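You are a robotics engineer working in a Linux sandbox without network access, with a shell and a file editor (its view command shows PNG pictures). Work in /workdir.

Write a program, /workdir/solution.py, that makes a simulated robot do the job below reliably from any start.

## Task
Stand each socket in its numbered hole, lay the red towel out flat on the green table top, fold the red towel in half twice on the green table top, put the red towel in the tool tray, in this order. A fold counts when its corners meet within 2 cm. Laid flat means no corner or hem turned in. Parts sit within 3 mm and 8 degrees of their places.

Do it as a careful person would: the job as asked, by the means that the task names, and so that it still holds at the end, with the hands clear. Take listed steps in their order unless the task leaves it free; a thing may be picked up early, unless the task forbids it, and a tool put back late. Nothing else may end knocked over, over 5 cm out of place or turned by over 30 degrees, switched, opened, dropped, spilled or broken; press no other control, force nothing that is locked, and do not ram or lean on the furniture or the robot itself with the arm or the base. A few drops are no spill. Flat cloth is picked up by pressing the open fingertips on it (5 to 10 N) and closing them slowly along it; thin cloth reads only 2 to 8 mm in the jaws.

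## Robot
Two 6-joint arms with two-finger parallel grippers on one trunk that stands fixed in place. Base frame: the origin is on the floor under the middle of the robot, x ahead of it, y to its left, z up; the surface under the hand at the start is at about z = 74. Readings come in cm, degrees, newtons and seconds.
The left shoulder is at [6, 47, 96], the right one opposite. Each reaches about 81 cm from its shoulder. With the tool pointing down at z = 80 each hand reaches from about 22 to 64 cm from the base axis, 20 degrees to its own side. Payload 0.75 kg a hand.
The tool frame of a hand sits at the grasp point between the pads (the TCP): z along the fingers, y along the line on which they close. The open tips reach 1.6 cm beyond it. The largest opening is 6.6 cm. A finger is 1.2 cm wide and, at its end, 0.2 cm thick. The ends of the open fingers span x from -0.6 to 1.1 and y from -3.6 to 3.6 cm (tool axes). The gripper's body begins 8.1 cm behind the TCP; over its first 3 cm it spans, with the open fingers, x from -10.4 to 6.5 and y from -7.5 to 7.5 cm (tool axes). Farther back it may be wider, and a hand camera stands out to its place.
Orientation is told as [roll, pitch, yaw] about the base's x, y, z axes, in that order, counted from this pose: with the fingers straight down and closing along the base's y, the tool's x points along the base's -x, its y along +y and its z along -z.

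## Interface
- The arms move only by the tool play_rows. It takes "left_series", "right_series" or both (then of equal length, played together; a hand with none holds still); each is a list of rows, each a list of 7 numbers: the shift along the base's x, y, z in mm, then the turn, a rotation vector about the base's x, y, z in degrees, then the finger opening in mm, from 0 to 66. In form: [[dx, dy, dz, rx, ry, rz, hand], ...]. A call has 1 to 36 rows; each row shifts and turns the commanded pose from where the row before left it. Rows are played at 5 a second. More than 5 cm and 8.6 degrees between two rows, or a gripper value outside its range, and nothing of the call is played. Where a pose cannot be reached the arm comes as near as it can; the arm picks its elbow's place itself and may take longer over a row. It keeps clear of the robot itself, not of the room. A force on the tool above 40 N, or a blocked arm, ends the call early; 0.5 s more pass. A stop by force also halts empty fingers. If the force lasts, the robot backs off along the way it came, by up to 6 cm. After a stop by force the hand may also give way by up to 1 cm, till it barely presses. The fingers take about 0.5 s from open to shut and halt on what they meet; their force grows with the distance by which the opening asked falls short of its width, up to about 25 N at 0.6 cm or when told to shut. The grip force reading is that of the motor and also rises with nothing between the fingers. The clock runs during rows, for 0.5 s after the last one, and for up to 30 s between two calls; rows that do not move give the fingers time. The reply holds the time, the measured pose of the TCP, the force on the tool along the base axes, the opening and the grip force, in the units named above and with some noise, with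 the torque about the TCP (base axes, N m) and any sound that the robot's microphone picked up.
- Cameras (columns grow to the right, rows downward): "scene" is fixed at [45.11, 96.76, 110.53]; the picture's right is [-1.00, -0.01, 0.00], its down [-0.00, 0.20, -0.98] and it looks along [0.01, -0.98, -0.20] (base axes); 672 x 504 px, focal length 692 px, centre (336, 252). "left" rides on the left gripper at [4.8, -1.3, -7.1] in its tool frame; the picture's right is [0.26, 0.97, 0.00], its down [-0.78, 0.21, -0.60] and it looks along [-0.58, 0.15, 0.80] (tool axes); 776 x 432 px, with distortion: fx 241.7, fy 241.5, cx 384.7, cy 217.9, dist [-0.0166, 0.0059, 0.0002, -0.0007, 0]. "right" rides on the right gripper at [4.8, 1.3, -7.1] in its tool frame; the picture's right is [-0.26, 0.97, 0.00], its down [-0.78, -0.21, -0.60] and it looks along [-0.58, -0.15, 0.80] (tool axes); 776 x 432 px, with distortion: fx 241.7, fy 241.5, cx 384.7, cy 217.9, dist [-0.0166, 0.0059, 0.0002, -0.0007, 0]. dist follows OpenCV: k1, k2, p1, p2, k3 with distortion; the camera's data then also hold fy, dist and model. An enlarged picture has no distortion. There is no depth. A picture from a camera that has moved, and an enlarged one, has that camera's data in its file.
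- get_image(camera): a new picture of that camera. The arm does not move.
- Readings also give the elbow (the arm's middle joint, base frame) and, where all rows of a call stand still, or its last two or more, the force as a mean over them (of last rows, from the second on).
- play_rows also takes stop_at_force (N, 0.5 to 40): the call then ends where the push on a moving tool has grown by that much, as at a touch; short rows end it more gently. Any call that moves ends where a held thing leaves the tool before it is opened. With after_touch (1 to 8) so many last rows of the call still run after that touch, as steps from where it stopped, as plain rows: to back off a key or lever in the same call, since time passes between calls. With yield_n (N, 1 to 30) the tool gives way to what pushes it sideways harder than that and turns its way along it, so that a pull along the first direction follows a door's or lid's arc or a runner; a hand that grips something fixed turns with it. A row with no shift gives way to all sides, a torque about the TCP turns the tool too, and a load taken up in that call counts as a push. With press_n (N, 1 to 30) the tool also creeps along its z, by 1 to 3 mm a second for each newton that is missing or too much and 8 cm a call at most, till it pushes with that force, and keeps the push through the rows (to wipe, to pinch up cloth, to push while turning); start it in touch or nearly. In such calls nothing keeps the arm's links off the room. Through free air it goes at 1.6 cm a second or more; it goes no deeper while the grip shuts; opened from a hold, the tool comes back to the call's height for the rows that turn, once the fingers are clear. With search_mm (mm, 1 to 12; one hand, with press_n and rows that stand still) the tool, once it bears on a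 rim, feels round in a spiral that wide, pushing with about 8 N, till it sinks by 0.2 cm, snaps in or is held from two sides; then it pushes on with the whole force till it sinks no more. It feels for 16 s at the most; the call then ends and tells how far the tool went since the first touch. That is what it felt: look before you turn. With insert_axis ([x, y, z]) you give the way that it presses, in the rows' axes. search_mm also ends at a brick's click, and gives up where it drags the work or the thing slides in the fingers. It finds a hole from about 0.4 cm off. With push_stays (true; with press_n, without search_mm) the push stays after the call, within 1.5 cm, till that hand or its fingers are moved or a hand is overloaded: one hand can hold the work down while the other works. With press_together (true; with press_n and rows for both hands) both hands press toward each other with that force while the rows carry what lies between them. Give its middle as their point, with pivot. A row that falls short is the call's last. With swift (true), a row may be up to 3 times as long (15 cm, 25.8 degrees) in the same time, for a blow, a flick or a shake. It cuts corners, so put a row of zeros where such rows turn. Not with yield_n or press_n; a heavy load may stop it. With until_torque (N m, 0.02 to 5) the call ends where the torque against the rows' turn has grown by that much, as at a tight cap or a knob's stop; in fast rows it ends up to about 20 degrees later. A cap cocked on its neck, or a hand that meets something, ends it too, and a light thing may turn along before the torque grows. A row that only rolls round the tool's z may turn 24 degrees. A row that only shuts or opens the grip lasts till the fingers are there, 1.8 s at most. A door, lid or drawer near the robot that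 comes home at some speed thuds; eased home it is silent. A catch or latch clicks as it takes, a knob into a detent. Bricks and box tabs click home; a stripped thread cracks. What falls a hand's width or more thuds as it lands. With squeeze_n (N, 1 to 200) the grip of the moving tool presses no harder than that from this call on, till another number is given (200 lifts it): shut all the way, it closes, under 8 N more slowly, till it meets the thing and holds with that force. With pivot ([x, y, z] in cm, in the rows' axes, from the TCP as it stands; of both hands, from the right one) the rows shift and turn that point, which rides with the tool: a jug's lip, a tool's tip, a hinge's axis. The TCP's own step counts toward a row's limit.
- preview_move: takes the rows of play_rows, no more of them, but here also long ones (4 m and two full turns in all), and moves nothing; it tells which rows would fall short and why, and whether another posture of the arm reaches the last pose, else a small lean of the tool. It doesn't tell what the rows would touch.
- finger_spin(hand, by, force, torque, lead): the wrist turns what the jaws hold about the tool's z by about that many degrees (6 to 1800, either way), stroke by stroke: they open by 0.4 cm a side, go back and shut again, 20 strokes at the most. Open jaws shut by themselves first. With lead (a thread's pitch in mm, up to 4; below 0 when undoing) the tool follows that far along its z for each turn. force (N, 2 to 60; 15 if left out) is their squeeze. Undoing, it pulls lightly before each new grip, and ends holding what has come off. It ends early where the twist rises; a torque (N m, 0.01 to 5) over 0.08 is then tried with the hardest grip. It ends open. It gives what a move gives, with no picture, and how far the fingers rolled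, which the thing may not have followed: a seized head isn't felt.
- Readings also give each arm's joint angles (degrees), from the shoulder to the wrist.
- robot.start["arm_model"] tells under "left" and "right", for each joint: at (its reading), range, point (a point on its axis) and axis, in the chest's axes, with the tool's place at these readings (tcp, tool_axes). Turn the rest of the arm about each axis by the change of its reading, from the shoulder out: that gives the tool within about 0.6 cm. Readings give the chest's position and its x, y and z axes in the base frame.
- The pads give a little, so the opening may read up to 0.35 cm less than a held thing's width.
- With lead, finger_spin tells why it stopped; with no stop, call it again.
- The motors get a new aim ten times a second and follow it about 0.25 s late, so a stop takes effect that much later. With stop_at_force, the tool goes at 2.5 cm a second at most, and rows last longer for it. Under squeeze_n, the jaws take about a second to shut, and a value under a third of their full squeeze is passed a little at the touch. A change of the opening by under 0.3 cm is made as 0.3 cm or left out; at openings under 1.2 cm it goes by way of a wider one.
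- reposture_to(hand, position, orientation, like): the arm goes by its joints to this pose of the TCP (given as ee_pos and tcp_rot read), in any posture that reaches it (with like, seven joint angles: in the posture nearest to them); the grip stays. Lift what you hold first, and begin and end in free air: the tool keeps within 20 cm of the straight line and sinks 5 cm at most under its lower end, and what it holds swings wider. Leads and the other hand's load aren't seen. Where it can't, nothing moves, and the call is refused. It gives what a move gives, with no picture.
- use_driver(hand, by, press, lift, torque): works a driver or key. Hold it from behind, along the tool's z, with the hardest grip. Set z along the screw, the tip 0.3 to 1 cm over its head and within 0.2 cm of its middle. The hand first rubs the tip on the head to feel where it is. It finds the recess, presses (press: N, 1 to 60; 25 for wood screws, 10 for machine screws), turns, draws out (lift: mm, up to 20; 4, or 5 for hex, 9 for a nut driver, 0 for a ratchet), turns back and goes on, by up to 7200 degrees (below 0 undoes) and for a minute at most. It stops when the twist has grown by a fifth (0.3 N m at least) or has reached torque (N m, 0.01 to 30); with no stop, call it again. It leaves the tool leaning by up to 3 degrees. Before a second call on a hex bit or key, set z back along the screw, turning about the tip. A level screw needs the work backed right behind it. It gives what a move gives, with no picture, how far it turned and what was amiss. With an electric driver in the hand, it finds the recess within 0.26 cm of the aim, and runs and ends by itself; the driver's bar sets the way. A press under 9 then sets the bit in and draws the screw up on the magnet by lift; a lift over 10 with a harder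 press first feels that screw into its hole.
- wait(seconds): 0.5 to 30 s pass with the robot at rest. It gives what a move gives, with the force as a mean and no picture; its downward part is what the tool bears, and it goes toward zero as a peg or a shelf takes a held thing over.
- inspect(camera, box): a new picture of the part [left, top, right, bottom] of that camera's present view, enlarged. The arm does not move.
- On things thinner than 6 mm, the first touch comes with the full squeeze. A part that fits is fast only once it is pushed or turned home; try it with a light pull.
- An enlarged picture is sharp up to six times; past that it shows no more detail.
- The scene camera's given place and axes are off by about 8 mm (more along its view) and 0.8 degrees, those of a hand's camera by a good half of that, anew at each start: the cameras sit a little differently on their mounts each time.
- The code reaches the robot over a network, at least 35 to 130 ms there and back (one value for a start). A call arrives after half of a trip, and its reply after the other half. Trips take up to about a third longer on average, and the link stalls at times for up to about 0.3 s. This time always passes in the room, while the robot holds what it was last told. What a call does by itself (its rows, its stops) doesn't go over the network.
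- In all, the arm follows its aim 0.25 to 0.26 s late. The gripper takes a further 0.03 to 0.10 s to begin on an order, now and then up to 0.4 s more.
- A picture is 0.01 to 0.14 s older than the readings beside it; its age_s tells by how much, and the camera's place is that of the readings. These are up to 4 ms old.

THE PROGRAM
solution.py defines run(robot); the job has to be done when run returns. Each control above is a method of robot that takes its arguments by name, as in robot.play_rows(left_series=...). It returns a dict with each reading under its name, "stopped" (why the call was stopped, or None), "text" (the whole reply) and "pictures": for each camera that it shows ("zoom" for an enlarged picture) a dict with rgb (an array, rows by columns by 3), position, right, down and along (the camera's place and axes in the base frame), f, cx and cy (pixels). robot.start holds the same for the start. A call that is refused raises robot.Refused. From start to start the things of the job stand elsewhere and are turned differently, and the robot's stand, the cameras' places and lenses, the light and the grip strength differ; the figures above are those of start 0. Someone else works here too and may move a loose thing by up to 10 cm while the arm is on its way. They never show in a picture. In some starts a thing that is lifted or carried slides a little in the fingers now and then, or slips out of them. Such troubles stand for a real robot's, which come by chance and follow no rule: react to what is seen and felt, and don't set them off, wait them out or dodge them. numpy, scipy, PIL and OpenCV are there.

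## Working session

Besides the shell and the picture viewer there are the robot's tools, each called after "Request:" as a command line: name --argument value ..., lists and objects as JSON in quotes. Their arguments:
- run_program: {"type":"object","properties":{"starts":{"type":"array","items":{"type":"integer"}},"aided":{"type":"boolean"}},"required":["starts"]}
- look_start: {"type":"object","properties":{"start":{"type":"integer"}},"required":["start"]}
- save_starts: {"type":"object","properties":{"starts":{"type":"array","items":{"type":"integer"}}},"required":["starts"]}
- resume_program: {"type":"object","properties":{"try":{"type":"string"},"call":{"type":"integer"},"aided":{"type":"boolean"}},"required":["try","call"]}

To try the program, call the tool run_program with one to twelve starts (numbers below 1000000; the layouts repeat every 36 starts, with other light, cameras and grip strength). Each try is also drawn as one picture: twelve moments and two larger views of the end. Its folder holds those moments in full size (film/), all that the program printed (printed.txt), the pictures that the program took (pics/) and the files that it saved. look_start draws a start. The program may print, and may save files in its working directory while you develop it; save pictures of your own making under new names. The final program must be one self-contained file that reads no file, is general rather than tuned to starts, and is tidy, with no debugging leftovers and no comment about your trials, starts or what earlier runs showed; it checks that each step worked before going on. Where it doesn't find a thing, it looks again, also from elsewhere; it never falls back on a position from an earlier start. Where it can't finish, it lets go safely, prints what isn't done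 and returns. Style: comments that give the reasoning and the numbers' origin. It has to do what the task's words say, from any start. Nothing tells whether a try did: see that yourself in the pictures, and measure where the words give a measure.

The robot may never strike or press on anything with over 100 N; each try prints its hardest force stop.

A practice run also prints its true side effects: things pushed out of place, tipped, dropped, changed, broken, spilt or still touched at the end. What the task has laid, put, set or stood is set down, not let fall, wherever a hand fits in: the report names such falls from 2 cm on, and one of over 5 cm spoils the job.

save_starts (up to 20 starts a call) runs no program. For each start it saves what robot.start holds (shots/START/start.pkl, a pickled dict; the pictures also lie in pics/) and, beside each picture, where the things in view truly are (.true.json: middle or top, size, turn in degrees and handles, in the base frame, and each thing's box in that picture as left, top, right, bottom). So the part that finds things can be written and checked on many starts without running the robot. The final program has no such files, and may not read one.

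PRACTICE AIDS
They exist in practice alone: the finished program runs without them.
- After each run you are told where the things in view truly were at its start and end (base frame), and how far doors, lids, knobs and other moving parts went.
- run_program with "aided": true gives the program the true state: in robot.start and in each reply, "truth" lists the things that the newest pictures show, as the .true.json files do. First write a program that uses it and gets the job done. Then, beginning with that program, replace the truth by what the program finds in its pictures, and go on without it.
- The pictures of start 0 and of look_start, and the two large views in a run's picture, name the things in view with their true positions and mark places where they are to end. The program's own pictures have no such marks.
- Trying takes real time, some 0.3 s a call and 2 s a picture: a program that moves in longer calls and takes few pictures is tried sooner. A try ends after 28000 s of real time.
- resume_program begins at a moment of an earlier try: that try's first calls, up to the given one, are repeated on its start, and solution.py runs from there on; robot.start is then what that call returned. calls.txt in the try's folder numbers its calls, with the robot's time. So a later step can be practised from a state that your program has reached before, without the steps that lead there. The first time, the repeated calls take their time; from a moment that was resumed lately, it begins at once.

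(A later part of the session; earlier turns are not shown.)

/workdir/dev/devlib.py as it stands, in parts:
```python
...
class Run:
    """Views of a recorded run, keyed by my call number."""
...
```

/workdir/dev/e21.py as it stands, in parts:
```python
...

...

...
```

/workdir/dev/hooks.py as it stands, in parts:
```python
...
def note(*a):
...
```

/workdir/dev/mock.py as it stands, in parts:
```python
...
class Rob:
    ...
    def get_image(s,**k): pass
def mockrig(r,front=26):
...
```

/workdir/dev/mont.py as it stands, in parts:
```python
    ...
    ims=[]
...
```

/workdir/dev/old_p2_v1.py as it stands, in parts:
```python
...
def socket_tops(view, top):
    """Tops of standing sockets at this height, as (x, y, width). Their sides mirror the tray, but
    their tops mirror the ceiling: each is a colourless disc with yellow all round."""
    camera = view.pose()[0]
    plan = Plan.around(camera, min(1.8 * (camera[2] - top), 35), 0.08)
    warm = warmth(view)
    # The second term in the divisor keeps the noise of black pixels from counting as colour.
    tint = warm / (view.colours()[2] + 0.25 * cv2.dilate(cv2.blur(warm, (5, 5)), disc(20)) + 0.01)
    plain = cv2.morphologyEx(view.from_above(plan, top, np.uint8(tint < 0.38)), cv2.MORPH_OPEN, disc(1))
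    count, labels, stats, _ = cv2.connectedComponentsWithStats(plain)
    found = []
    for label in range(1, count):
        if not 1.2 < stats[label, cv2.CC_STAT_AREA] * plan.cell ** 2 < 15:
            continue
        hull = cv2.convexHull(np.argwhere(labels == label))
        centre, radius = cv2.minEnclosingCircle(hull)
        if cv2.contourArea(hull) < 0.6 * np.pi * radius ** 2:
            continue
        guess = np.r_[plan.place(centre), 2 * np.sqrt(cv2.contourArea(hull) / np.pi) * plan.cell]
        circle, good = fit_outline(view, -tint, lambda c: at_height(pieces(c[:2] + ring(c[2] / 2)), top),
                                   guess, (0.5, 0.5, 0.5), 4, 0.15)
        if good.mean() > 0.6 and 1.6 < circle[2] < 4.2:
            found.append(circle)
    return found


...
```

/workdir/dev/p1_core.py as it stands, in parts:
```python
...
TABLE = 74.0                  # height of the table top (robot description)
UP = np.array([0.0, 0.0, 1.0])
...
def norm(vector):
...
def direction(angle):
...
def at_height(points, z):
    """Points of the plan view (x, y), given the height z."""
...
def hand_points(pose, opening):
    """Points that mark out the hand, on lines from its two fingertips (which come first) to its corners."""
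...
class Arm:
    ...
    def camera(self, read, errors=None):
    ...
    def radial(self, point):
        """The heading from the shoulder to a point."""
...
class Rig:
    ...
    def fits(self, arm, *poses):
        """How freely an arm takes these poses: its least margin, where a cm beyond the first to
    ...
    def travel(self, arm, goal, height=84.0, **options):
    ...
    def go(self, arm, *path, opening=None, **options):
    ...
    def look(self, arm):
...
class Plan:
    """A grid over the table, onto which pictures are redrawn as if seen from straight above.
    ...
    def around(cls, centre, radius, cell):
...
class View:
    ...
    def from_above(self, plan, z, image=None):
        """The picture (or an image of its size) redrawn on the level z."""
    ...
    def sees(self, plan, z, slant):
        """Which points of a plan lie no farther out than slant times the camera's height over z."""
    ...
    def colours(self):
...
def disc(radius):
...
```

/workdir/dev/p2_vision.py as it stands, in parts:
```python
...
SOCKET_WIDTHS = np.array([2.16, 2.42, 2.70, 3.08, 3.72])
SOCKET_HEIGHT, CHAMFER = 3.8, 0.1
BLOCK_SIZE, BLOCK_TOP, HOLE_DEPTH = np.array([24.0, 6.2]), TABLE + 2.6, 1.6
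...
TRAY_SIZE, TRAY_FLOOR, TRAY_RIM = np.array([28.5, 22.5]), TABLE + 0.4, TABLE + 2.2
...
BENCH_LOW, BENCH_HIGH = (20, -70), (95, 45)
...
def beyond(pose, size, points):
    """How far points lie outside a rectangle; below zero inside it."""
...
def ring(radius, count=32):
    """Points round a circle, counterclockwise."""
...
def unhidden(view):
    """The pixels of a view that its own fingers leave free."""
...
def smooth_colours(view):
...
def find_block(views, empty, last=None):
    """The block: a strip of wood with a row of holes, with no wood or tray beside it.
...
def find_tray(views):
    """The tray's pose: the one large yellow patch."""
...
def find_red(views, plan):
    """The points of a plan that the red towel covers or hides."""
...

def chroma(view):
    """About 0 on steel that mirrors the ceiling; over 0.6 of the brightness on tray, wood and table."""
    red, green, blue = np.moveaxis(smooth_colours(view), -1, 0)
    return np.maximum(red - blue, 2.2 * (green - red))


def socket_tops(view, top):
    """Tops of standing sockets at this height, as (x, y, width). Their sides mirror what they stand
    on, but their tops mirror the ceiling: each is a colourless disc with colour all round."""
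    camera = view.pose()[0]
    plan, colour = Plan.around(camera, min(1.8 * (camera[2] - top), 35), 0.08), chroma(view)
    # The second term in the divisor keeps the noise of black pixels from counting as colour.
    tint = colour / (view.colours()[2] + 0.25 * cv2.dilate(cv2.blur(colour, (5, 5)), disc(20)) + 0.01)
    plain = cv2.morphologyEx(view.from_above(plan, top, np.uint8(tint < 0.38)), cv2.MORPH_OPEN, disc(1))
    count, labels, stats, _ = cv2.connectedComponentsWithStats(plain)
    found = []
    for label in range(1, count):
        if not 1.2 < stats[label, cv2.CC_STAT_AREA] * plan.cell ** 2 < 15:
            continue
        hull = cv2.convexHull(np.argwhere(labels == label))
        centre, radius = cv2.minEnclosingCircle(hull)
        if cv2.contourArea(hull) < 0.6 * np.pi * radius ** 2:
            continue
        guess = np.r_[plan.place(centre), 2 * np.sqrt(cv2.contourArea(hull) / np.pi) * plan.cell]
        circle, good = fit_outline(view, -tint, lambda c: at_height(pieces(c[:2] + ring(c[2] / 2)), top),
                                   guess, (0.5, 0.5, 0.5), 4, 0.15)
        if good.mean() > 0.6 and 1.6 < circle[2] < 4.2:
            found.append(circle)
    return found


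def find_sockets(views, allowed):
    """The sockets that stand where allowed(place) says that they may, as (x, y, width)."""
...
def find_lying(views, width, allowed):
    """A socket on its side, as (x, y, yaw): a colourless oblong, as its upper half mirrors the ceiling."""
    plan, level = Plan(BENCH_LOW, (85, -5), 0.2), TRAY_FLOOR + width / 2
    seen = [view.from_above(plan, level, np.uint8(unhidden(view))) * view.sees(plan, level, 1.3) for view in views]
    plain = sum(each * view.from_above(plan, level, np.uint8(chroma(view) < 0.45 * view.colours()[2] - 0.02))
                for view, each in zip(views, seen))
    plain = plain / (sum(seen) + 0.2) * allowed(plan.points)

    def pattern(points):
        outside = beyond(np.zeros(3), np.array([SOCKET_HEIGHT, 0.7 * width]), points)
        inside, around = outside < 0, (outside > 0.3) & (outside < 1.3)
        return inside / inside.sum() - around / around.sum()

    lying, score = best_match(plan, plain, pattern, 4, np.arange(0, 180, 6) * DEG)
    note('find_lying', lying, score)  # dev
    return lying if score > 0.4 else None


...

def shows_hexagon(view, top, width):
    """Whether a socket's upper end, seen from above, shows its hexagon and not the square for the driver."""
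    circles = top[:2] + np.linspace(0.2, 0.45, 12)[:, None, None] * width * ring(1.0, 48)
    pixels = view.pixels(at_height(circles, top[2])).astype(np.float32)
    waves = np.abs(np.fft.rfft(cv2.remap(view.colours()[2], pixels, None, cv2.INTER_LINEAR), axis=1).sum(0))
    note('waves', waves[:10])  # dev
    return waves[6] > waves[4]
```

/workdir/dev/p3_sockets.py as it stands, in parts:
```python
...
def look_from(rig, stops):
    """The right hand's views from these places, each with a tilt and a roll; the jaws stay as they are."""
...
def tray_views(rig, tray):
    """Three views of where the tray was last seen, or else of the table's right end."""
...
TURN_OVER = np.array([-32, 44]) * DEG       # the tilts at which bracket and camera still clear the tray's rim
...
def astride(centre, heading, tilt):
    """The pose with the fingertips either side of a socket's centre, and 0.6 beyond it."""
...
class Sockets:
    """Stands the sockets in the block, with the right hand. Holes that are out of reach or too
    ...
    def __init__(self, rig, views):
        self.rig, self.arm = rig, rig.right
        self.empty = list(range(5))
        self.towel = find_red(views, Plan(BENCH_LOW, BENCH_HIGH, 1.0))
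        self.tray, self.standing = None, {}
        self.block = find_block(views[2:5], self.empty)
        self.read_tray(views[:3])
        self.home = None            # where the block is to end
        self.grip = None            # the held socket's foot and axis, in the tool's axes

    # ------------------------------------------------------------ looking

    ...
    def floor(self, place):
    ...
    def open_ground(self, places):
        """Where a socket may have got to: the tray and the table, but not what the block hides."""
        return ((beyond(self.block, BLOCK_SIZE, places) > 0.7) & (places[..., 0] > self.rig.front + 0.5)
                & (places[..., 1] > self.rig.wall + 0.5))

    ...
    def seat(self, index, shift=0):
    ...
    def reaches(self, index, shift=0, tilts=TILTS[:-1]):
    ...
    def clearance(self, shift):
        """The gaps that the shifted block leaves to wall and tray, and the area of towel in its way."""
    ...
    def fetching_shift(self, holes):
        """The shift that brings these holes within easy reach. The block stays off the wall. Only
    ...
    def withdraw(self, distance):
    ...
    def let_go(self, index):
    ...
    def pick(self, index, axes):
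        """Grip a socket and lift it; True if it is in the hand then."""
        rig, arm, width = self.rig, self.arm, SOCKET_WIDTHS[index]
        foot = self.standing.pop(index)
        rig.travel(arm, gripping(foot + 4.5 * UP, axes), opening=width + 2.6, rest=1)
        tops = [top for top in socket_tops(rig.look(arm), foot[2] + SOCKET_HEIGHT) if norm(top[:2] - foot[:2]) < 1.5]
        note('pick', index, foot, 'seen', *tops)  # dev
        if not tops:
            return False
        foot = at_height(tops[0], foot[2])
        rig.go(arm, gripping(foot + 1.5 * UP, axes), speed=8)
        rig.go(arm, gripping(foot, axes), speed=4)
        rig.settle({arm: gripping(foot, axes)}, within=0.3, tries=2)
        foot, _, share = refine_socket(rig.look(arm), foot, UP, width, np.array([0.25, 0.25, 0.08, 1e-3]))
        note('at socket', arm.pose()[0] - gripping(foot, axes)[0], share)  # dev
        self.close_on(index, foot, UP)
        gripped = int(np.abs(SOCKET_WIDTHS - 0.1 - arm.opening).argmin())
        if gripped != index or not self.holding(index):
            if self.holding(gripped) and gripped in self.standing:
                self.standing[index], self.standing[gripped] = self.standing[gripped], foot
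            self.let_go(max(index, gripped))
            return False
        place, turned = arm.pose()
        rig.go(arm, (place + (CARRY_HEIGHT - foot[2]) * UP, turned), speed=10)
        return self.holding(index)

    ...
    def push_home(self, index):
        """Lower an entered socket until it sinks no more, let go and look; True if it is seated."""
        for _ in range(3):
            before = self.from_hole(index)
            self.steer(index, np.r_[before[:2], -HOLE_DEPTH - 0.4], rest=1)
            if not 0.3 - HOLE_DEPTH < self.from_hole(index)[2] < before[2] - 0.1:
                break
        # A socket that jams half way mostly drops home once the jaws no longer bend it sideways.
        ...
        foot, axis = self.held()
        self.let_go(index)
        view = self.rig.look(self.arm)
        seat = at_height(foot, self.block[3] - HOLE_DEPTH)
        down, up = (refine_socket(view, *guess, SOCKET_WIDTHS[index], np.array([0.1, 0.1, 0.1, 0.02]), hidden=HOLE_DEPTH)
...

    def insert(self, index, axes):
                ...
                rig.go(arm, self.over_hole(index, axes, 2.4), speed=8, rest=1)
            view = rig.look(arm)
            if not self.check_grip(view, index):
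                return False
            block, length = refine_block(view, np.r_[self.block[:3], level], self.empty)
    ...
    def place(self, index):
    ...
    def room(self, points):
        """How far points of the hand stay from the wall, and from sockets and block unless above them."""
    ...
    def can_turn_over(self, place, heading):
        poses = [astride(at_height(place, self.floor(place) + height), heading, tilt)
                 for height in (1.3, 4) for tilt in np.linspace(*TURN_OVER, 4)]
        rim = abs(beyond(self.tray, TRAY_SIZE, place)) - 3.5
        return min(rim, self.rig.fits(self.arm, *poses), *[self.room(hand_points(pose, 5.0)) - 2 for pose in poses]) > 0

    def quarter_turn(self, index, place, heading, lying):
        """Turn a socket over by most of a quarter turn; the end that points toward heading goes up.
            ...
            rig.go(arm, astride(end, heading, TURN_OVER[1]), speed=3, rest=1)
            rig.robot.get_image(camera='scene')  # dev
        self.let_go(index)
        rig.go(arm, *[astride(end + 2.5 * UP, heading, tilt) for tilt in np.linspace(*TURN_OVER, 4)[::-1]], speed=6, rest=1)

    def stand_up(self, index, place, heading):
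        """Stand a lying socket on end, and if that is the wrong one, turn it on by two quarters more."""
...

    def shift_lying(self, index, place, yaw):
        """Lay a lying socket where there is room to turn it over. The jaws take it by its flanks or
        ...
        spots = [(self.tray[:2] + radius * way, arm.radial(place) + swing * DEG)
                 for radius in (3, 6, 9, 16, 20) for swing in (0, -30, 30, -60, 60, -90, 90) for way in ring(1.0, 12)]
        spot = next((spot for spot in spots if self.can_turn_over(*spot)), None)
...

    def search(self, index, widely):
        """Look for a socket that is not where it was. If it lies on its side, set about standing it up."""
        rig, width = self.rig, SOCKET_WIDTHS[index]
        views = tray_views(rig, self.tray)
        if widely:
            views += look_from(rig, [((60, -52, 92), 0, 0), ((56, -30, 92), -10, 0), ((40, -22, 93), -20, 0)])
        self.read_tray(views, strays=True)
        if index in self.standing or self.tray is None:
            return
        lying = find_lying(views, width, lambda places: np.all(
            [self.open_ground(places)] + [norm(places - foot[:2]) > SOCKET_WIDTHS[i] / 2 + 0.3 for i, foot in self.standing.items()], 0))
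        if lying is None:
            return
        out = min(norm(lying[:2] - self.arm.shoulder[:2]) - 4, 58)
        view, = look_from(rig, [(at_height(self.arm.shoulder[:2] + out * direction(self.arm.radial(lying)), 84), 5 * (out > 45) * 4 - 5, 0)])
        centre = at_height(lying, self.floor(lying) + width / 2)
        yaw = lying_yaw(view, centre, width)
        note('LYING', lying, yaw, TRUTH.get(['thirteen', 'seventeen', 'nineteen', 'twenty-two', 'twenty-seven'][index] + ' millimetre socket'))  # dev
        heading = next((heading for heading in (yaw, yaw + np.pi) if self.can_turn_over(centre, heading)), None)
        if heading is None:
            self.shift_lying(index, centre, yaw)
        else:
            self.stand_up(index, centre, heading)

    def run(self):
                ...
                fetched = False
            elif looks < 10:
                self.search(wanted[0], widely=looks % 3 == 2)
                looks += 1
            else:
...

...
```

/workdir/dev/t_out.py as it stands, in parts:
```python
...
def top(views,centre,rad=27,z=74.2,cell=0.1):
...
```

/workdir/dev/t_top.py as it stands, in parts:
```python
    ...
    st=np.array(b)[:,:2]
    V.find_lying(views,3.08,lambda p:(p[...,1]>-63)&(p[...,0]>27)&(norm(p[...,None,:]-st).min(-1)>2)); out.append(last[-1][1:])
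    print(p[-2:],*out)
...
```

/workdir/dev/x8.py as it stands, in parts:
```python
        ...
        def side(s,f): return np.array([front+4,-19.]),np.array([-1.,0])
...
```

View /workdir/v/a.jpg

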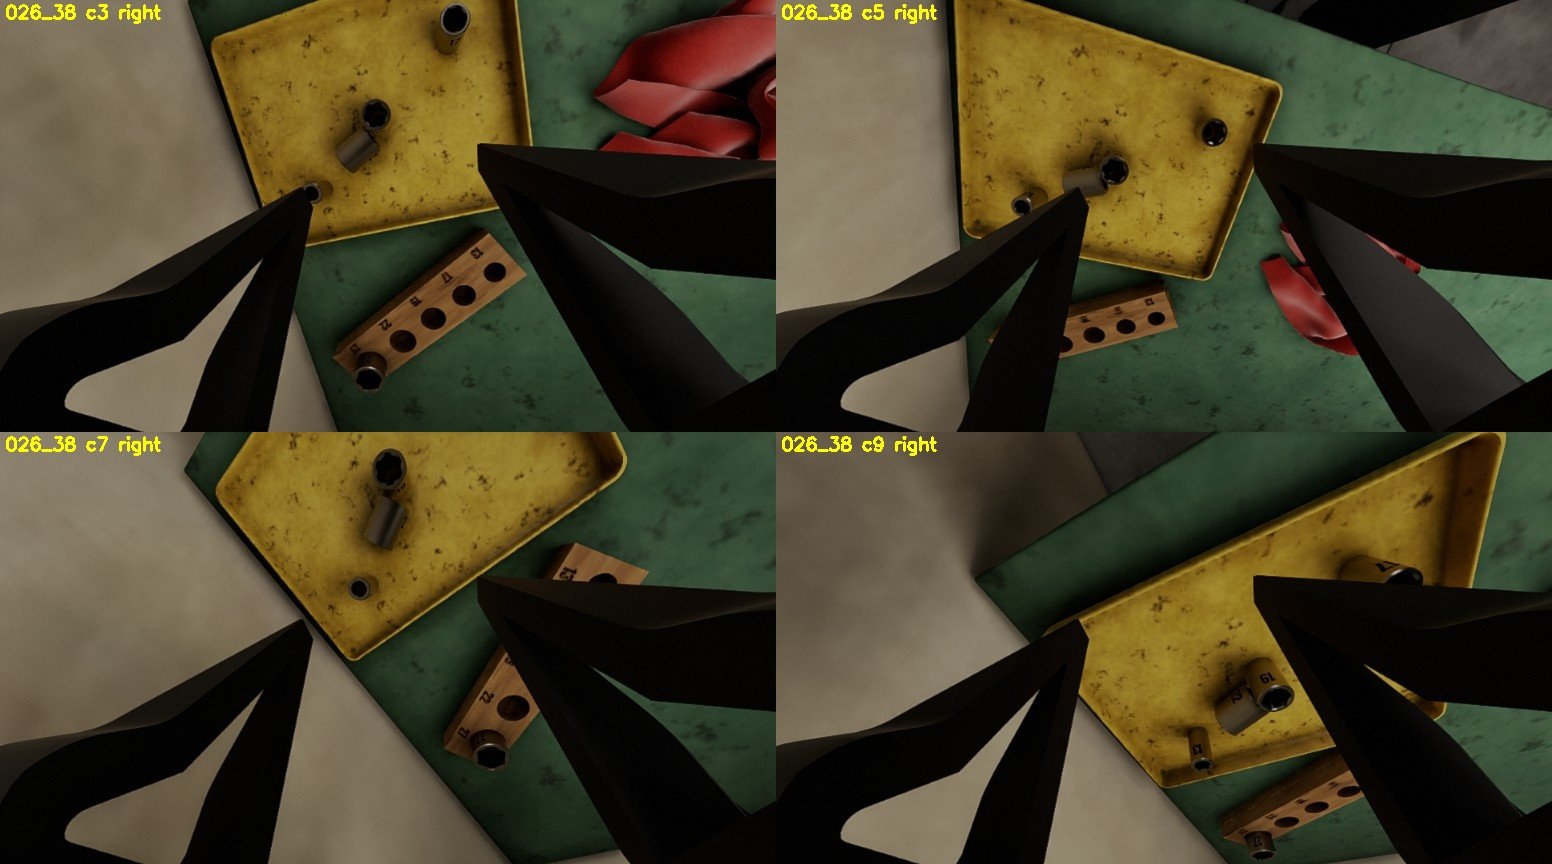

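```bash
cd /workdir/dev; python3 - <<'E'
def rep(a,b):
    global s
    assert s.count(a)==1,(s.count(a),a)
    s=s.replace(a,b)
s=open('p2_vision.py').read()
rep('''    """A socket on its side, as (x, y, yaw): a colourless oblong, as its upper half mirrors the ceiling."""
    plan, level = Plan(BENCH_LOW, (85, -5), 0.2), TRAY_FLOOR + width / 2
    seen = [view.from_above(plan, level, np.uint8(unhidden(view))) * view.sees(plan, level, 1.3) for view in views]
    plain = sum(each * view.from_above(plan, level, np.uint8(chroma(view) < 0.45 * view.colours()[2] - 0.02))
                for view, each in zip(views, seen))
    plain = plain / (sum(seen) + 0.2) * allowed(plan.points)
''','''    """A socket on its side, as (x, y, yaw): a grey oblong, as its upper half mirrors the ceiling.
    It is saturated by 0.4 at most, and the tray by 0.8."""
    plan, level, seen, plain = Plan(BENCH_LOW, (85, -5), 0.2), TRAY_FLOOR + width / 2, 0.2, 0
    for view in views:
        _, saturation, value = view.colours()
        cloth = cv2.morphologyEx(np.uint8(view.red()), cv2.MORPH_CLOSE, disc(15))
        grey = (saturation < 0.58) & (value > 0.08) & ~view.green() & (cloth == 0)
        free = view.from_above(plan, level, np.uint8(unhidden(view))) * view.sees(plan, level, 1.3)
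        seen, plain = seen + free, plain + free * view.from_above(plan, level, np.uint8(grey))
    plain = plain / seen * allowed(plan.points)
''')
a=s.index('def chroma(view)'); b=s.index('def socket_tops'); s=s[:a]+s[b:]
rep('''    plan, colour = Plan.around(camera, min(1.8 * (camera[2] - top), 35), 0.08), chroma(view)
''','''    plan = Plan.around(camera, min(1.8 * (camera[2] - top), 35), 0.08)
    red, green, blue = np.moveaxis(smooth_colours(view), -1, 0)
    colour = np.maximum(red - blue, 2.2 * (green - red))        # 0.6 of the brightness on the table, 0.8 on the tray
''')
open('p2_vision.py','w').write(s)
s=open('p3_sockets.py').read()
rep('''(places[..., 0] > self.rig.front + 0.5)
                & (places[..., 1] > self.rig.wall + 0.5))''','''(places[..., 0] > self.rig.front + 2.5)
                & (places[..., 1] > self.rig.wall + 1.5))''')
rep('''        out = min(norm(lying[:2] - self.arm.shoulder[:2]) - 4, 58)
        view, = look_from(rig, [(at_height(self.arm.shoulder[:2] + out * direction(self.arm.radial(lying)), 84), 5 * (out > 45) * 4 - 5, 0)])
''','''        out = norm(lying[:2] - self.arm.shoulder[:2])
        view, = look_from(rig, [(at_height(self.arm.shoulder[:2] + min(out, 58) * direction(self.arm.radial(lying)), 85),
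                                 np.interp(out, [45, 62], [-25, 10]), 0)])
''')
open('p3_sockets.py','w').write(s)
E
sed -i 's/(p\[...,1\]>-63)&(p\[...,0\]>27)/(p[...,1]>-62.5)\&(p[...,0]>28)/g' t_top.py; python3 t_top.py | sed 's/.*(array/(/' | cut -c1-100; ./build.sh p1_core.py p2_vision.py p3_sockets.py hooks.py res.py e21.py
```

```text
(([ 61.4 , -38.  ,   1.99]), np.float32(0.42817292))
(([ 74.6 , -34.6 ,   1.99]), np.float32(0.23881711))
(([ 64.6 , -37.4 ,   0.42]), np.float32(0.45399415))
(([ 45.6 , -35.4 ,   2.93]), np.float32(0.30784702))
(([ 64.2 , -44.2 ,   0.52]), np.float32(0.45463863))
(([ 69.2 , -51.6 ,   1.47]), np.float32(0.3840804))
(([ 66.  , -33.  ,   2.51]), np.float32(0.2989935))
(([ 81.6 , -39.8 ,   0.84]), np.float32(0.15940776))
(([ 36.2 , -59.4 ,   2.83]), np.float32(0.2929646))
(([ 66.8 , -36.8 ,   0.31]), np.float32(0.36057806))
(([ 75.2, -49.4,   2.2]), np.float32(0.2645165))
(([ 29.4 , -29.8 ,   1.68]), np.float32(0.7043961))
[[ 35.87 -39.94   2.23]
 [ 41.32 -47.97   2.48]
 [ 58.32 -39.99   1.74]
 [ 62.03 -46.86   2.06]
 [ 59.62 -43.42   1.85]
 [ 46.74 -55.84   1.96]
 [ 69.16 -55.74   3.95]]
('find_lying', array([ 43.6 , -50.8 ,   1.99]), np.float32(0.8335342)) 0.4537856055185257
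1574 lines
```

Request:
resume_program --try "021_start38" --call 48 --aided true

```text
start 38: the program ran to its end; ended at 181 s after 68 calls; force stops 0; side effects: none; picture: runs/027_start38/film.png
truly, at the start (base frame, cm): socket block middle [64.3, -48.0, 75.3], turned -59.0 degrees; thirteen millimetre socket middle [46.8, -55.2, 76.3], turned -90.0 degrees; seventeen millimetre socket middle [36.4, -39.6, 76.3], turned -90.0 degrees; nineteen millimetre socket middle [41.8, -47.7, 76.3], turned -90.0 degrees; twenty-two millimetre socket middle [36.3, -55.1, 76.3], turned -90.0 degrees; twenty-seven millimetre socket middle [46.9, -40.2, 76.3], turned -90.0 degrees; red towel middle [49.4, -16.1, 75.6], its own corners [[45.2, -17.6, 74.1], [44.3, -26.8, 77.6], [50.2, -27.5, 74.1], [59.7, -5.2, 74.1]], 29% lying open; green table top top [60.0, 7.7, 74.0], turned 90.0 degrees; tray top [41.8, -48.2, 74.4], turned -90.0 degrees; tool tray middle [41.8, -48.2, 75.1], turned -90.0 degrees
truly, at the end (base frame, cm): socket block middle [64.1, -48.0, 75.3], turned -59.0 degrees; thirteen millimetre socket middle [47.3, -55.6, 76.3], turned -93.0 degrees; seventeen millimetre socket middle [36.4, -39.6, 76.3], turned -90.0 degrees; nineteen millimetre socket middle [41.8, -47.7, 76.3], turned -90.0 degrees; twenty-two millimetre socket middle [42.1, -28.1, 75.9], turned 65.0 degrees; twenty-seven millimetre socket middle [69.3, -55.3, 76.9], turned -90.0 degrees; red towel middle [49.4, -16.1, 75.6], its own corners [[45.2, -17.6, 74.1], [45.0, -26.6, 77.3], [50.2, -27.5, 74.1], [59.7, -5.2, 74.1]], 29% lying open; green table top top [60.0, 7.7, 74.0], turned 90.0 degrees; tray top [41.8, -48.2, 74.4], turned -90.0 degrees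; tool tray middle [41.8, -48.2, 75.1], turned -90.0 degrees; folded blue t-shirt middle [45.9, 60.3, 76.9], turned -89.0 degrees; folded blue t-shirt middle [47.6, 60.8, 74.9], turned -91.0 degrees
calls 68 t 180.9 wall 183
```

```bash
cd /workdir/dev; cut -c1-260 ../runs/027_start38/notes.txt | grep -v '] tray\|find_tray' | sed "s/'name': 'twenty-two millimetre socket', //; s/'size': .3.1, 3.1, 3.8.,//"; python3 t_pic.py 3 530 027_38:9,24-70
```

```text
[c0 t0 w4] RESUMED 021_start38 48
[c0 t0 w4] wall -64.75 24.75
[c7 t76 w18] find_lying [ 44.   -50.2    2.62] 0.16
[c14 t85 w30] find_lying [ 44.   -50.2    2.62] 0.19
[c21 t95 w43] find_lying [ 43.6  -50.8    1.99] 0.43
[c23 t98 w46] LYING [ 43.6  -50.8    1.99] 2.05 {'centre': [44.3, -50.4, 75.9],  'yaw': -154.0, 'tilt': 90, 'foot_top_z': [74.3, 77.5]}
[c23 t98 w46] SHIFT [ 43.6  -50.8   75.94] 2.05 0.00 0.26 (array([ 41.3, -28.7]), np.float64(-0.624347227511771))
[c37 t128 w87] find_lying [ 41.   -28.     2.51] 0.74
[c39 t132 w91] LYING [ 41.   -28.     2.51] 2.40 {'centre': [41.8, -28.0, 75.5],  'yaw': 53.0, 'tilt': 90, 'foot_top_z': [73.5, 77.6]}
[c43 t141 w103] quarter 3.01 [-0.07 -0.04 -0.  ]
[c49 t151 w126] stood [ 40.97 -27.84   3.08] {'centre': [41.3, -27.4, 75.9],  'yaw': 30.0, 'tilt': 180, 'foot_top_z': [74.0, 77.8]}
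[c49 t151 w126] waves [32.22  9.19  0.33  1.06  0.94  0.39  0.37  0.15  0.15  0.07]
[c52 t155 w132] quarter 2.93 [0.21 0.13 0.01]
[c61 t169 w159] quarter 2.92 [ 0.28  0.01 -0.03]
[c68 t181 w183] done {0: array([ 46.75, -55.86,  74.4 ]), 1: array([ 35.87, -39.95,  74.4 ]), 2: array([ 41.31, -47.98,  74.4 ])}
```

View /workdir/v/a.jpg

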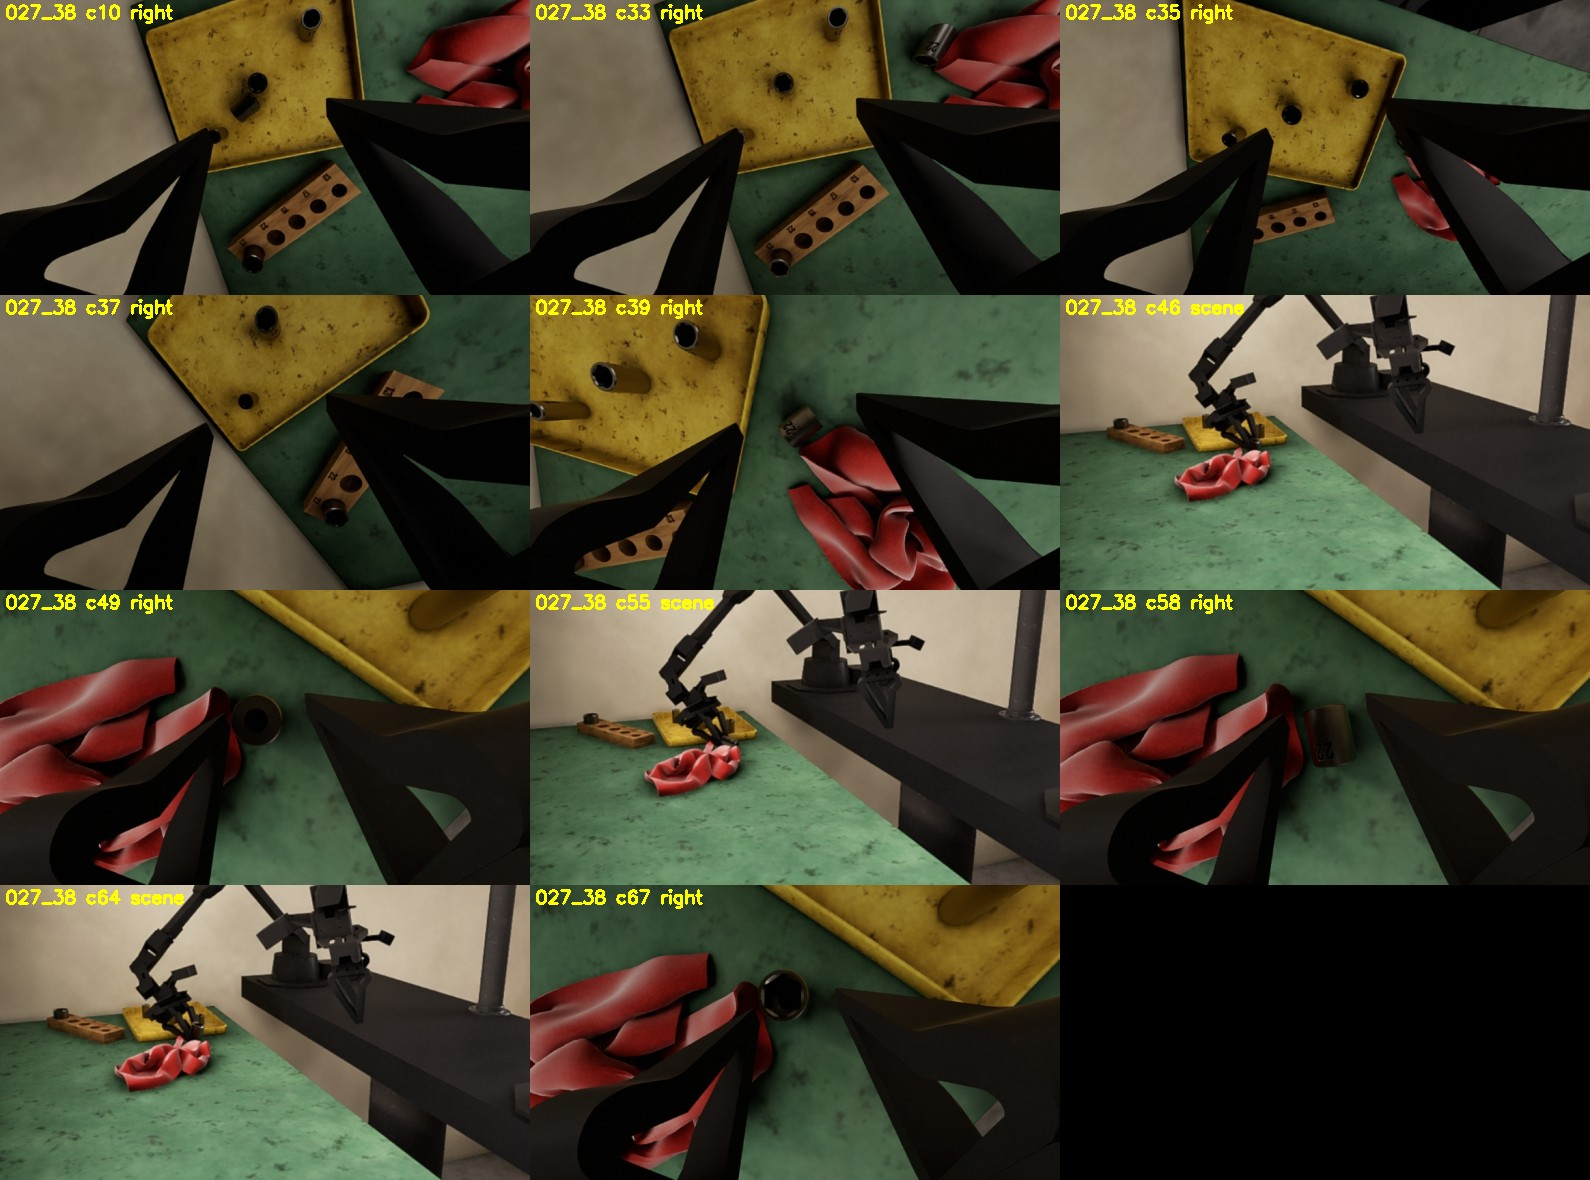

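```bash
cd /workdir/dev; python3 - <<'E'
def rep(a,b):
    global s
    assert s.count(a)==1,(s.count(a),a)
    s=s.replace(a,b)
s=open('p2_vision.py').read()
rep('''    """A socket on its side, as (x, y, yaw): a grey oblong, as its upper half mirrors the ceiling.
    It is saturated by 0.4 at most, and the tray by 0.8."""''','''    """The place of a socket on its side: an oblong that is grey or black, as its upper half mirrors
    ceiling and arm. Table and tray keep their colours even in shadow."""''')
rep('''        _, saturation, value = view.colours()
        cloth = cv2.morphologyEx(np.uint8(view.red()), cv2.MORPH_CLOSE, disc(15))
        grey = (saturation < 0.58) & (value > 0.08) & ~view.green() & (cloth == 0)
''','''        red, green, blue = np.moveaxis(cv2.GaussianBlur(smooth_colours(view), (0, 0), 1.2), -1, 0)
        cloth = cv2.dilate(cv2.morphologyEx(np.uint8(view.red()), cv2.MORPH_CLOSE, disc(15)), disc(4))
        grey = (red > 0.88 * green) & (red - blue < 0.55 * red + 0.025) & (cloth == 0)
''')
rep('return lying if score > 0.4 else None','return lying[:2] if score > 0.45 else None')
a=s.index('def shows_hexagon')
s=s[:a]+'''def shows_hexagon(view, top, width):
    """Whether the hole in a socket's upper end is the hexagon; the other end has a round one. The
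    hexagon's corners make the brightness round the hole rise and fall six times."""
    circles = top[:2] + np.linspace(0.25, 0.44, 12)[:, None, None] * width * ring(1.0, 48)
    pixels = view.pixels(at_height(circles, top[2])).astype(np.float32)
    light = np.log(cv2.remap(view.rgb.sum(2).astype(np.float32), pixels, None, cv2.INTER_LINEAR) + 20)
    waves = np.abs(np.fft.rfft(light, axis=1).sum(0))
    note('waves', waves[:10])  # dev
    return waves[6] > 2 * np.mean(waves[[4, 5, 7, 8]])
'''
open('p2_vision.py','w').write(s)
E
cat > t_top.py <<'E'
from t_out import *
import re, p2_vision as V
np.set_printoptions(precision=2,suppress=True,linewidth=200)
last=[]; V.note=lambda *a: last.append(a)
def al(st,block): return lambda p:(p[...,1]>-62.5)&(p[...,0]>28)&(norm(p[...,None,:]-st).min(-1)>1.6)&(beyond(block,BLOCK_SIZE,p)>0.7)
for p in sorted(glob.glob('/workdir/runs/021_*')):
    r=Run(os.path.basename(p)); out=[]
    cs=[k for k in sorted(r.V) if r.V[k].arm.name=='right']; views=[r.V[k] for k in cs[:3]]; tray=V.find_tray(views); block=V.find_block([r.V[k] for k in cs[2:5]],list(range(5)))
    b=V.find_sockets(views,lambda p:beyond(tray,TRAY_SIZE,p)<0)
    for l in open(p+'/notes.txt'):
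        if '] pick' in l:
            c=int(re.match(r'\[c(\d+)',l).group(1)); f=np.array([float(x) for x in re.search(r'pick \d \[(.*?)\]',l).group(1).split()]); i=int(l.split('pick')[1].split()[0])
            t=[x for x in V.socket_tops(r.V[c],78.2) if norm(x[:2]-f[:2])<1.5]
            if t: V.shows_hexagon(r.V[c],at_height(t[0],78.2),SOCKET_WIDTHS[i]); w=last[-1][1]; out.append('%d:%.0f/%.0f'%(i,w[6],w[[4,5,7,8]].mean()))
    V.find_lying(views,2.5,al(np.array(b)[:,:2],block)); out.append(last[-1][1:])
    print(p[-2:],*out)
r=Run('027_start38'); block=np.array([63.76, -48.25, 5.25]); st=np.array([[46.75,-55.86],[35.87,-39.95],[41.31,-47.98]])
for cs in ((3,5,7),(10,12,14),(17,19,21),(33,35,37)):
    V.find_lying([r.V[k] for k in cs],3.08,al(st,block)); print(cs,last[-1])
for c in (49,67):
    t=[x for x in V.socket_tops(r.V[c],77.8) if norm(x[:2]-(41,-28))<2]; print(c,t)
    if t: V.shows_hexagon(r.V[c],at_height(t[0],77.8),3.08); print(last[-1])
E
python3 t_top.py
```

```text
38 4:39/16 3:54/12 (array([ 35.  , -57.2 ,   2.83]), np.float32(0.4682284))
41 4:52/26 0:66/41 1:74/28 3:51/22 2:69/27 (array([ 34.  , -55.2 ,   2.83]), np.float32(0.44183713))
44 4:57/16 3:49/22 2:96/38 1:79/28 0:63/50 (array([ 33.8 , -56.6 ,   2.83]), np.float32(0.4876407))
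47 0:50/37 1:68/36 2:37/17 3:56/19 4:57/33 (array([ 32.4 , -54.8 ,   2.62]), np.float32(0.44728106))
50 4:34/19 3:45/37 2:64/30 1:91/33 0:71/39 (array([ 32.8 , -55.2 ,   2.83]), np.float32(0.43875197))
52 0:55/32 1:79/34 2:68/28 3:76/18 4:51/23 (array([ 31.8 , -56.6 ,   2.83]), np.float32(0.54813665))
54 (array([ 33.6 , -57.2 ,   2.62]), np.float32(0.5459132))
55 4:39/21 3:43/18 2:56/29 1:58/37 0:68/53 (array([ 33.  , -57.2 ,   2.62]), np.float32(0.43221545))
56 4:26/15 3:40/17 2:58/29 1:69/37 0:54/41 (array([ 36.  , -59.2 ,   2.62]), np.float32(0.66431355))
57 4:57/12 3:24/17 2:59/25 2:48/28 1:94/29 0:51/34 (array([ 48.6 , -37.4 ,   2.72]), np.float32(0.42963544))
71 4:45/18 3:53/53 2:94/35 0:37/37 1:72/35 (array([ 51.2 , -53.2 ,   0.31]), np.float32(0.42270297))
72 4:67/10 4:48/8 3:43/20 0:50/33 1:42/28 2:33/50 (array([ 29.2 , -29.4 ,   1.68]), np.float32(0.6045557))
(3, 5, 7) ('find_lying', array([ 43.6 , -50.6 ,   1.99]), np.float32(0.84883684))
(10, 12, 14) ('find_lying', array([ 43.6 , -50.6 ,   1.99]), np.float32(0.8592967))
(17, 19, 21) ('find_lying', array([ 43.6 , -50.8 ,   1.99]), np.float32(0.85508204))
(33, 35, 37) ('find_lying', array([ 40.8 , -28.4 ,   2.51]), np.float32(0.74313027))
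49 [array([ 40.97, -27.84,   3.08])]
('waves', array([2252.17,   89.65,   18.13,   12.49,    5.79,    0.33,    2.37,    0.5 ,    1.01,    1.88], dtype=float32))
67 []
```

```bash
cd /workdir/dev; python3 - <<'E'
def rep(a,b):
    global s
    assert s.count(a)==1,(s.count(a),a)
    s=s.replace(a,b)
s=open('p2_vision.py').read()
rep('score > 0.45 else None','score > 0.55 else None')
rep('''hexagon's corners make the brightness round the hole rise and fall six times."""''','''hexagon's corners make the brightness round the hole rise and fall six times, by 8% or more."""''')
rep('''    waves = np.abs(np.fft.rfft(light, axis=1).sum(0))
    note('waves', waves[:10])  # dev
    return waves[6] > 2 * np.mean(waves[[4, 5, 7, 8]])
''','''    note('waves', np.abs(np.fft.rfft(light.mean(0)))[:10] / 24)  # dev
    return abs(np.fft.rfft(light.mean(0))[6]) / 24 > 0.055
''')
open('p2_vision.py','w').write(s)
s=open('p3_sockets.py').read()
rep('''        self.grip = None            # the held socket's foot and axis, in the tool's axes
''','''        self.grip = None            # the held socket's foot and axis, in the tool's axes
        self.stood_up = {}          # sockets that had fallen over, with the heading at which they were turned
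''')
rep('''        tops = [top for top in socket_tops(rig.look(arm), foot[2] + SOCKET_HEIGHT) if norm(top[:2] - foot[:2]) < 1.5]
''','''        view = rig.look(arm)
        tops = [top for top in socket_tops(view, foot[2] + SOCKET_HEIGHT) if norm(top[:2] - foot[:2]) < 1.5]
''')
rep('''        foot = at_height(tops[0], foot[2])
''','''        foot = at_height(tops[0], foot[2])
        if index in self.stood_up and not shows_hexagon(view, foot + SOCKET_HEIGHT * UP, width):
            self.turn_over(index, foot, self.stood_up.pop(index), (False, True))
            return False
''')
rep('''        poses = [astride(at_height(place, self.floor(place) + height), heading, tilt)
                 for height in (1.3, 4) for tilt in np.linspace(*TURN_OVER, 4)]
        rim = abs(beyond(self.tray, TRAY_SIZE, place)) - 3.5
        return min(rim, self.rig.fits(self.arm, *poses), *[self.room(hand_points(pose, 5.0)) - 2 for pose in poses]) > 0
''','''        """Whether there is room to turn a socket over here, off the rim and the towel."""
        poses = (astride(at_height(place, self.floor(place) + height), heading, tilt)
                 for height in (1.3, 4) for tilt in np.linspace(*TURN_OVER, 4))
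        return (place[0] > self.rig.front + 5 and abs(beyond(self.tray, TRAY_SIZE, place)) > 3.5
                and norm(self.towel - place[:2]).min(initial=9) > 4
                and all(self.rig.fits(self.arm, pose) > 0 and self.room(hand_points(pose, 5.0)) > 2 for pose in poses))
''')
rep('''            rig.robot.get_image(camera='scene')  # dev
''','')
rep('''        self.let_go(index)
        rig.go(arm, *[astride(end + 2.5 * UP, heading, tilt) for tilt in np.linspace(*TURN_OVER, 4)[::-1]], speed=6, rest=1)
''','''        self.let_go(index)
        rig.go(arm, *[astride(end + 2.5 * UP, heading, tilt) for tilt in np.linspace(*TURN_OVER, 4)[::-1]], speed=6)
''')
a=s.index('    def stand_up('); b=s.index('    def shift_lying')
s=s[:a]+'''    def turn_over(self, index, place, heading, lyings):
        """Turn a socket by quarter turns; lyings tells for each whether it begins on its side."""
        self.rig.travel(self.arm, astride(at_height(place, TABLE + 7), heading, TURN_OVER[0]))
        for lying in lyings:
            self.quarter_turn(index, place, heading, lying)
        self.withdraw(4.5)

'''+s[b:]
rep('''for radius in (3, 6, 9, 16, 20) for swing in (0, -30, 30, -60, 60, -90, 90) for way in ring(1.0, 12)]''','''for radius in (3, 6, 9, 16, 19, 23, 28) for swing in (0, -30, 30, -60, 60, -90, 90) for way in ring(1.0, 16)]''')
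rep('SOCKET_WIDTHS[i] / 2 + 0.3 for','SOCKET_WIDTHS[i] / 2 + 0.7 for')
rep('''        heading = next((heading for heading in (yaw, yaw + np.pi) if self.can_turn_over(centre, heading)), None)
        if heading is None:
            self.shift_lying(index, centre, yaw)
        else:
            self.stand_up(index, centre, heading)
''','''        for heading in (yaw, yaw + np.pi):
            if self.can_turn_over(centre, heading):
                self.stood_up[index] = heading
                return self.turn_over(index, centre, heading, (True,))
        return self.shift_lying(index, centre, yaw)
''')
rep('''        views = tray_views(rig, self.tray)
        if widely:
            views += look_from(rig, [((60, -52, 92), 0, 0), ((56, -30, 92), -10, 0), ((40, -22, 93), -20, 0)])
''','''        views = tray_views(rig, self.tray)
        if widely:
            views += look_from(rig, [((60, -52, 92), 0, 0), ((56, -30, 92), -10, 0), ((40, -22, 93), -20, 0)])
            self.towel = find_red(views, Plan(BENCH_LOW, BENCH_HIGH, 1.0))
''')
rep('''        if index in self.standing or self.tray is None:
            return
''','''        if index in self.standing or self.tray is None:
            return None
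''')
rep('''        if lying is None:
            return
''','''        if lying is None:
            return None
''')
rep('''            elif looks < 10:
                self.search(wanted[0], widely=looks % 3 == 2)
''','''            elif looks < 12:
                self.search(wanted[0], widely=looks > 0)
''')
open('p3_sockets.py','w').write(s)
E
sed -n '/def run(self)/,$p' p3_sockets.py
```

```text
    def run(self):
        if self.block is None:
            self.look_at_block()
        self.home = self.block[:2]
        slides, looks, fetched = 0, 0, False
        for _ in range(36):
            if not self.empty:
                return
            # Farthest first, so that no socket stands between the camera and the next hole.
            order = sorted(self.empty, key=lambda i: -norm(self.seat(i)[:2] - self.arm.shoulder[:2]))
            # The last hole stays empty for sliding the block back.
            awkward = [i for i in order if not self.reaches(i, self.home - self.block[:2])][:len(order) - 1]
            wanted = awkward or order
            # Once the block has been slid, the steepest tilt is better than sliding it to and fro.
            tilts = TILTS if slides else TILTS[:-1]
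            if slides < 8 and not awkward and not fetched and norm(self.home - self.block[:2]) > 3 and self.slide_home():
                slides += 1
            elif slides < 8 and not self.reaches(wanted[0], tilts=tilts) and self.fetch(wanted):
                slides, fetched = slides + 1, True
            elif wanted[0] in self.standing:
                self.place(wanted[0])
                fetched = False
            elif looks < 12:
                self.search(wanted[0], widely=looks > 0)
                looks += 1
            else:
                raise Trouble("the %d socket was not found" % SOCKET_NAMES[wanted[0]])
        raise Trouble("the %d socket does not go in" % SOCKET_NAMES[self.empty[0]])

    def fetch(self, holes):
        shift = self.fetching_shift(holes)
        return norm(shift) > 0.5 and self.slide_block(shift)
```

```bash
cd /workdir/dev; cat > x9.py <<'E'
from mock import *
import p3_sockets, p2_vision, time
np.set_printoptions(precision=1,suppress=True,linewidth=200)
p3_sockets.note=p2_vision.note=lambda *a:None
for p in sorted(glob.glob('/workdir/runs/02[01]_*'),key=lambda p:int(p[-2:])%36):
    r=Run(os.path.basename(p)); rig=mockrig(r)
    rig.wall,rig.front=[float(x) for x in [l for l in open(p+'/notes.txt') if '] wall' in l][0].split()[-2:]]
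    cs=[k for k in sorted(r.V) if r.V[k].arm.name=='right'][:6]
    s=Sockets(rig,[r.V[k] for k in cs])
    if s.block is None: print(p,'no block'); continue
    s.home=s.block[:2]
    order = sorted(s.empty, key=lambda i: -norm(s.seat(i)[:2] - s.arm.shoulder[:2]))
    awk=[i for i in order if not s.reaches(i)][:4]
    sh=s.fetching_shift(awk) if awk else None
    print(p[-2:],s.block[:3],len(s.standing),awk,sh,None if sh is None else (np.array(s.clearance(sh)),[s.reaches(i,sh) for i in awk]))
E
python3 x9.py
```

```text
72 [ 78.2 -44.8   1.3] 5 [4, 3] [-8.  0.] (array([7.3, 2.7, 0. ]), [True, True])
36 [ 78.1 -44.8   1.3] 5 [4, 3] [-8.  0.] (array([7.3, 2.6, 0. ]), [True, True])
37 [ 65.5 -42.9   5.8] 5 [] None None
38 [ 63.7 -48.4   5.3] 5 [] None None
39 [ 72.4 -43.    2.8] 5 [0, 1] [-8.7 -2.3] (array([12.2,  0.9,  0. ]), [True, True])
40 [ 73.2 -39.4   4.8] 5 [] None None
41 [ 71.5 -38.    1.7] 5 [] None None
42 [ 74.8 -43.9   4.2] 5 [0, 1] [-9.  0.] (array([8.2, 7.5, 0. ]), [True, True])
43 [ 71.2 -50.1   6.1] 5 [4] [-6.4  6.4] (array([15.6,  1.6,  0. ]), [True])
44 [ 69.4 -47.7   5.3] 5 [] None None
45 [ 66.5 -45.8   1.8] 5 [] None None
46 [ 61.3 -48.    1.4] 5 [] None None
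47 [ 76.1 -42.4   2.4] 5 [0, 1] [-10.6   2.8] (array([14.5,  4.2,  0. ]), [True, True])
48 [ 71.4 -38.    4.6] 5 [] None None
49 [ 75.9 -40.7   0.2] 5 [4, 3] [-12.1  -7. ] (array([11.5,  1.6,  0. ]), [True, True])
50 [ 74.  -42.    0.5] 5 [4, 3] [-10.   0.] (array([13.8,  1.9,  0. ]), [True, True])
51 [ 71.6 -38.1   1.5] 5 [] None None
52 [ 75.1 -49.9   3.2] 5 [0, 1] [-11.6   3.1] (array([13.8,  1.8,  0. ]), [True, True])
53 [ 78.6 -43.2   0.5] 5 [4, 3, 2] [-12.6  -3.4] (array([8.9, 1.4, 0. ]), [True, True, True])
54 [ 75.  -37.1   2.5] 5 [0, 1] [-9.9 -9.9] (array([8.4, 1.4, 0. ]), [True, True])
55 [ 71.1 -43.9   0.6] 5 [4] [-6.  0.] (array([11.1,  3.1,  0. ]), [True])
56 [ 67.5 -49.8   5.4] 5 [] None None
57 [ 73.7 -46.7   5.3] 5 [4] [-7.  0.] (array([6.6, 3.8, 0. ]), [True])
71 [ 70.1 -41.9   4.9] 5 [] None None
```

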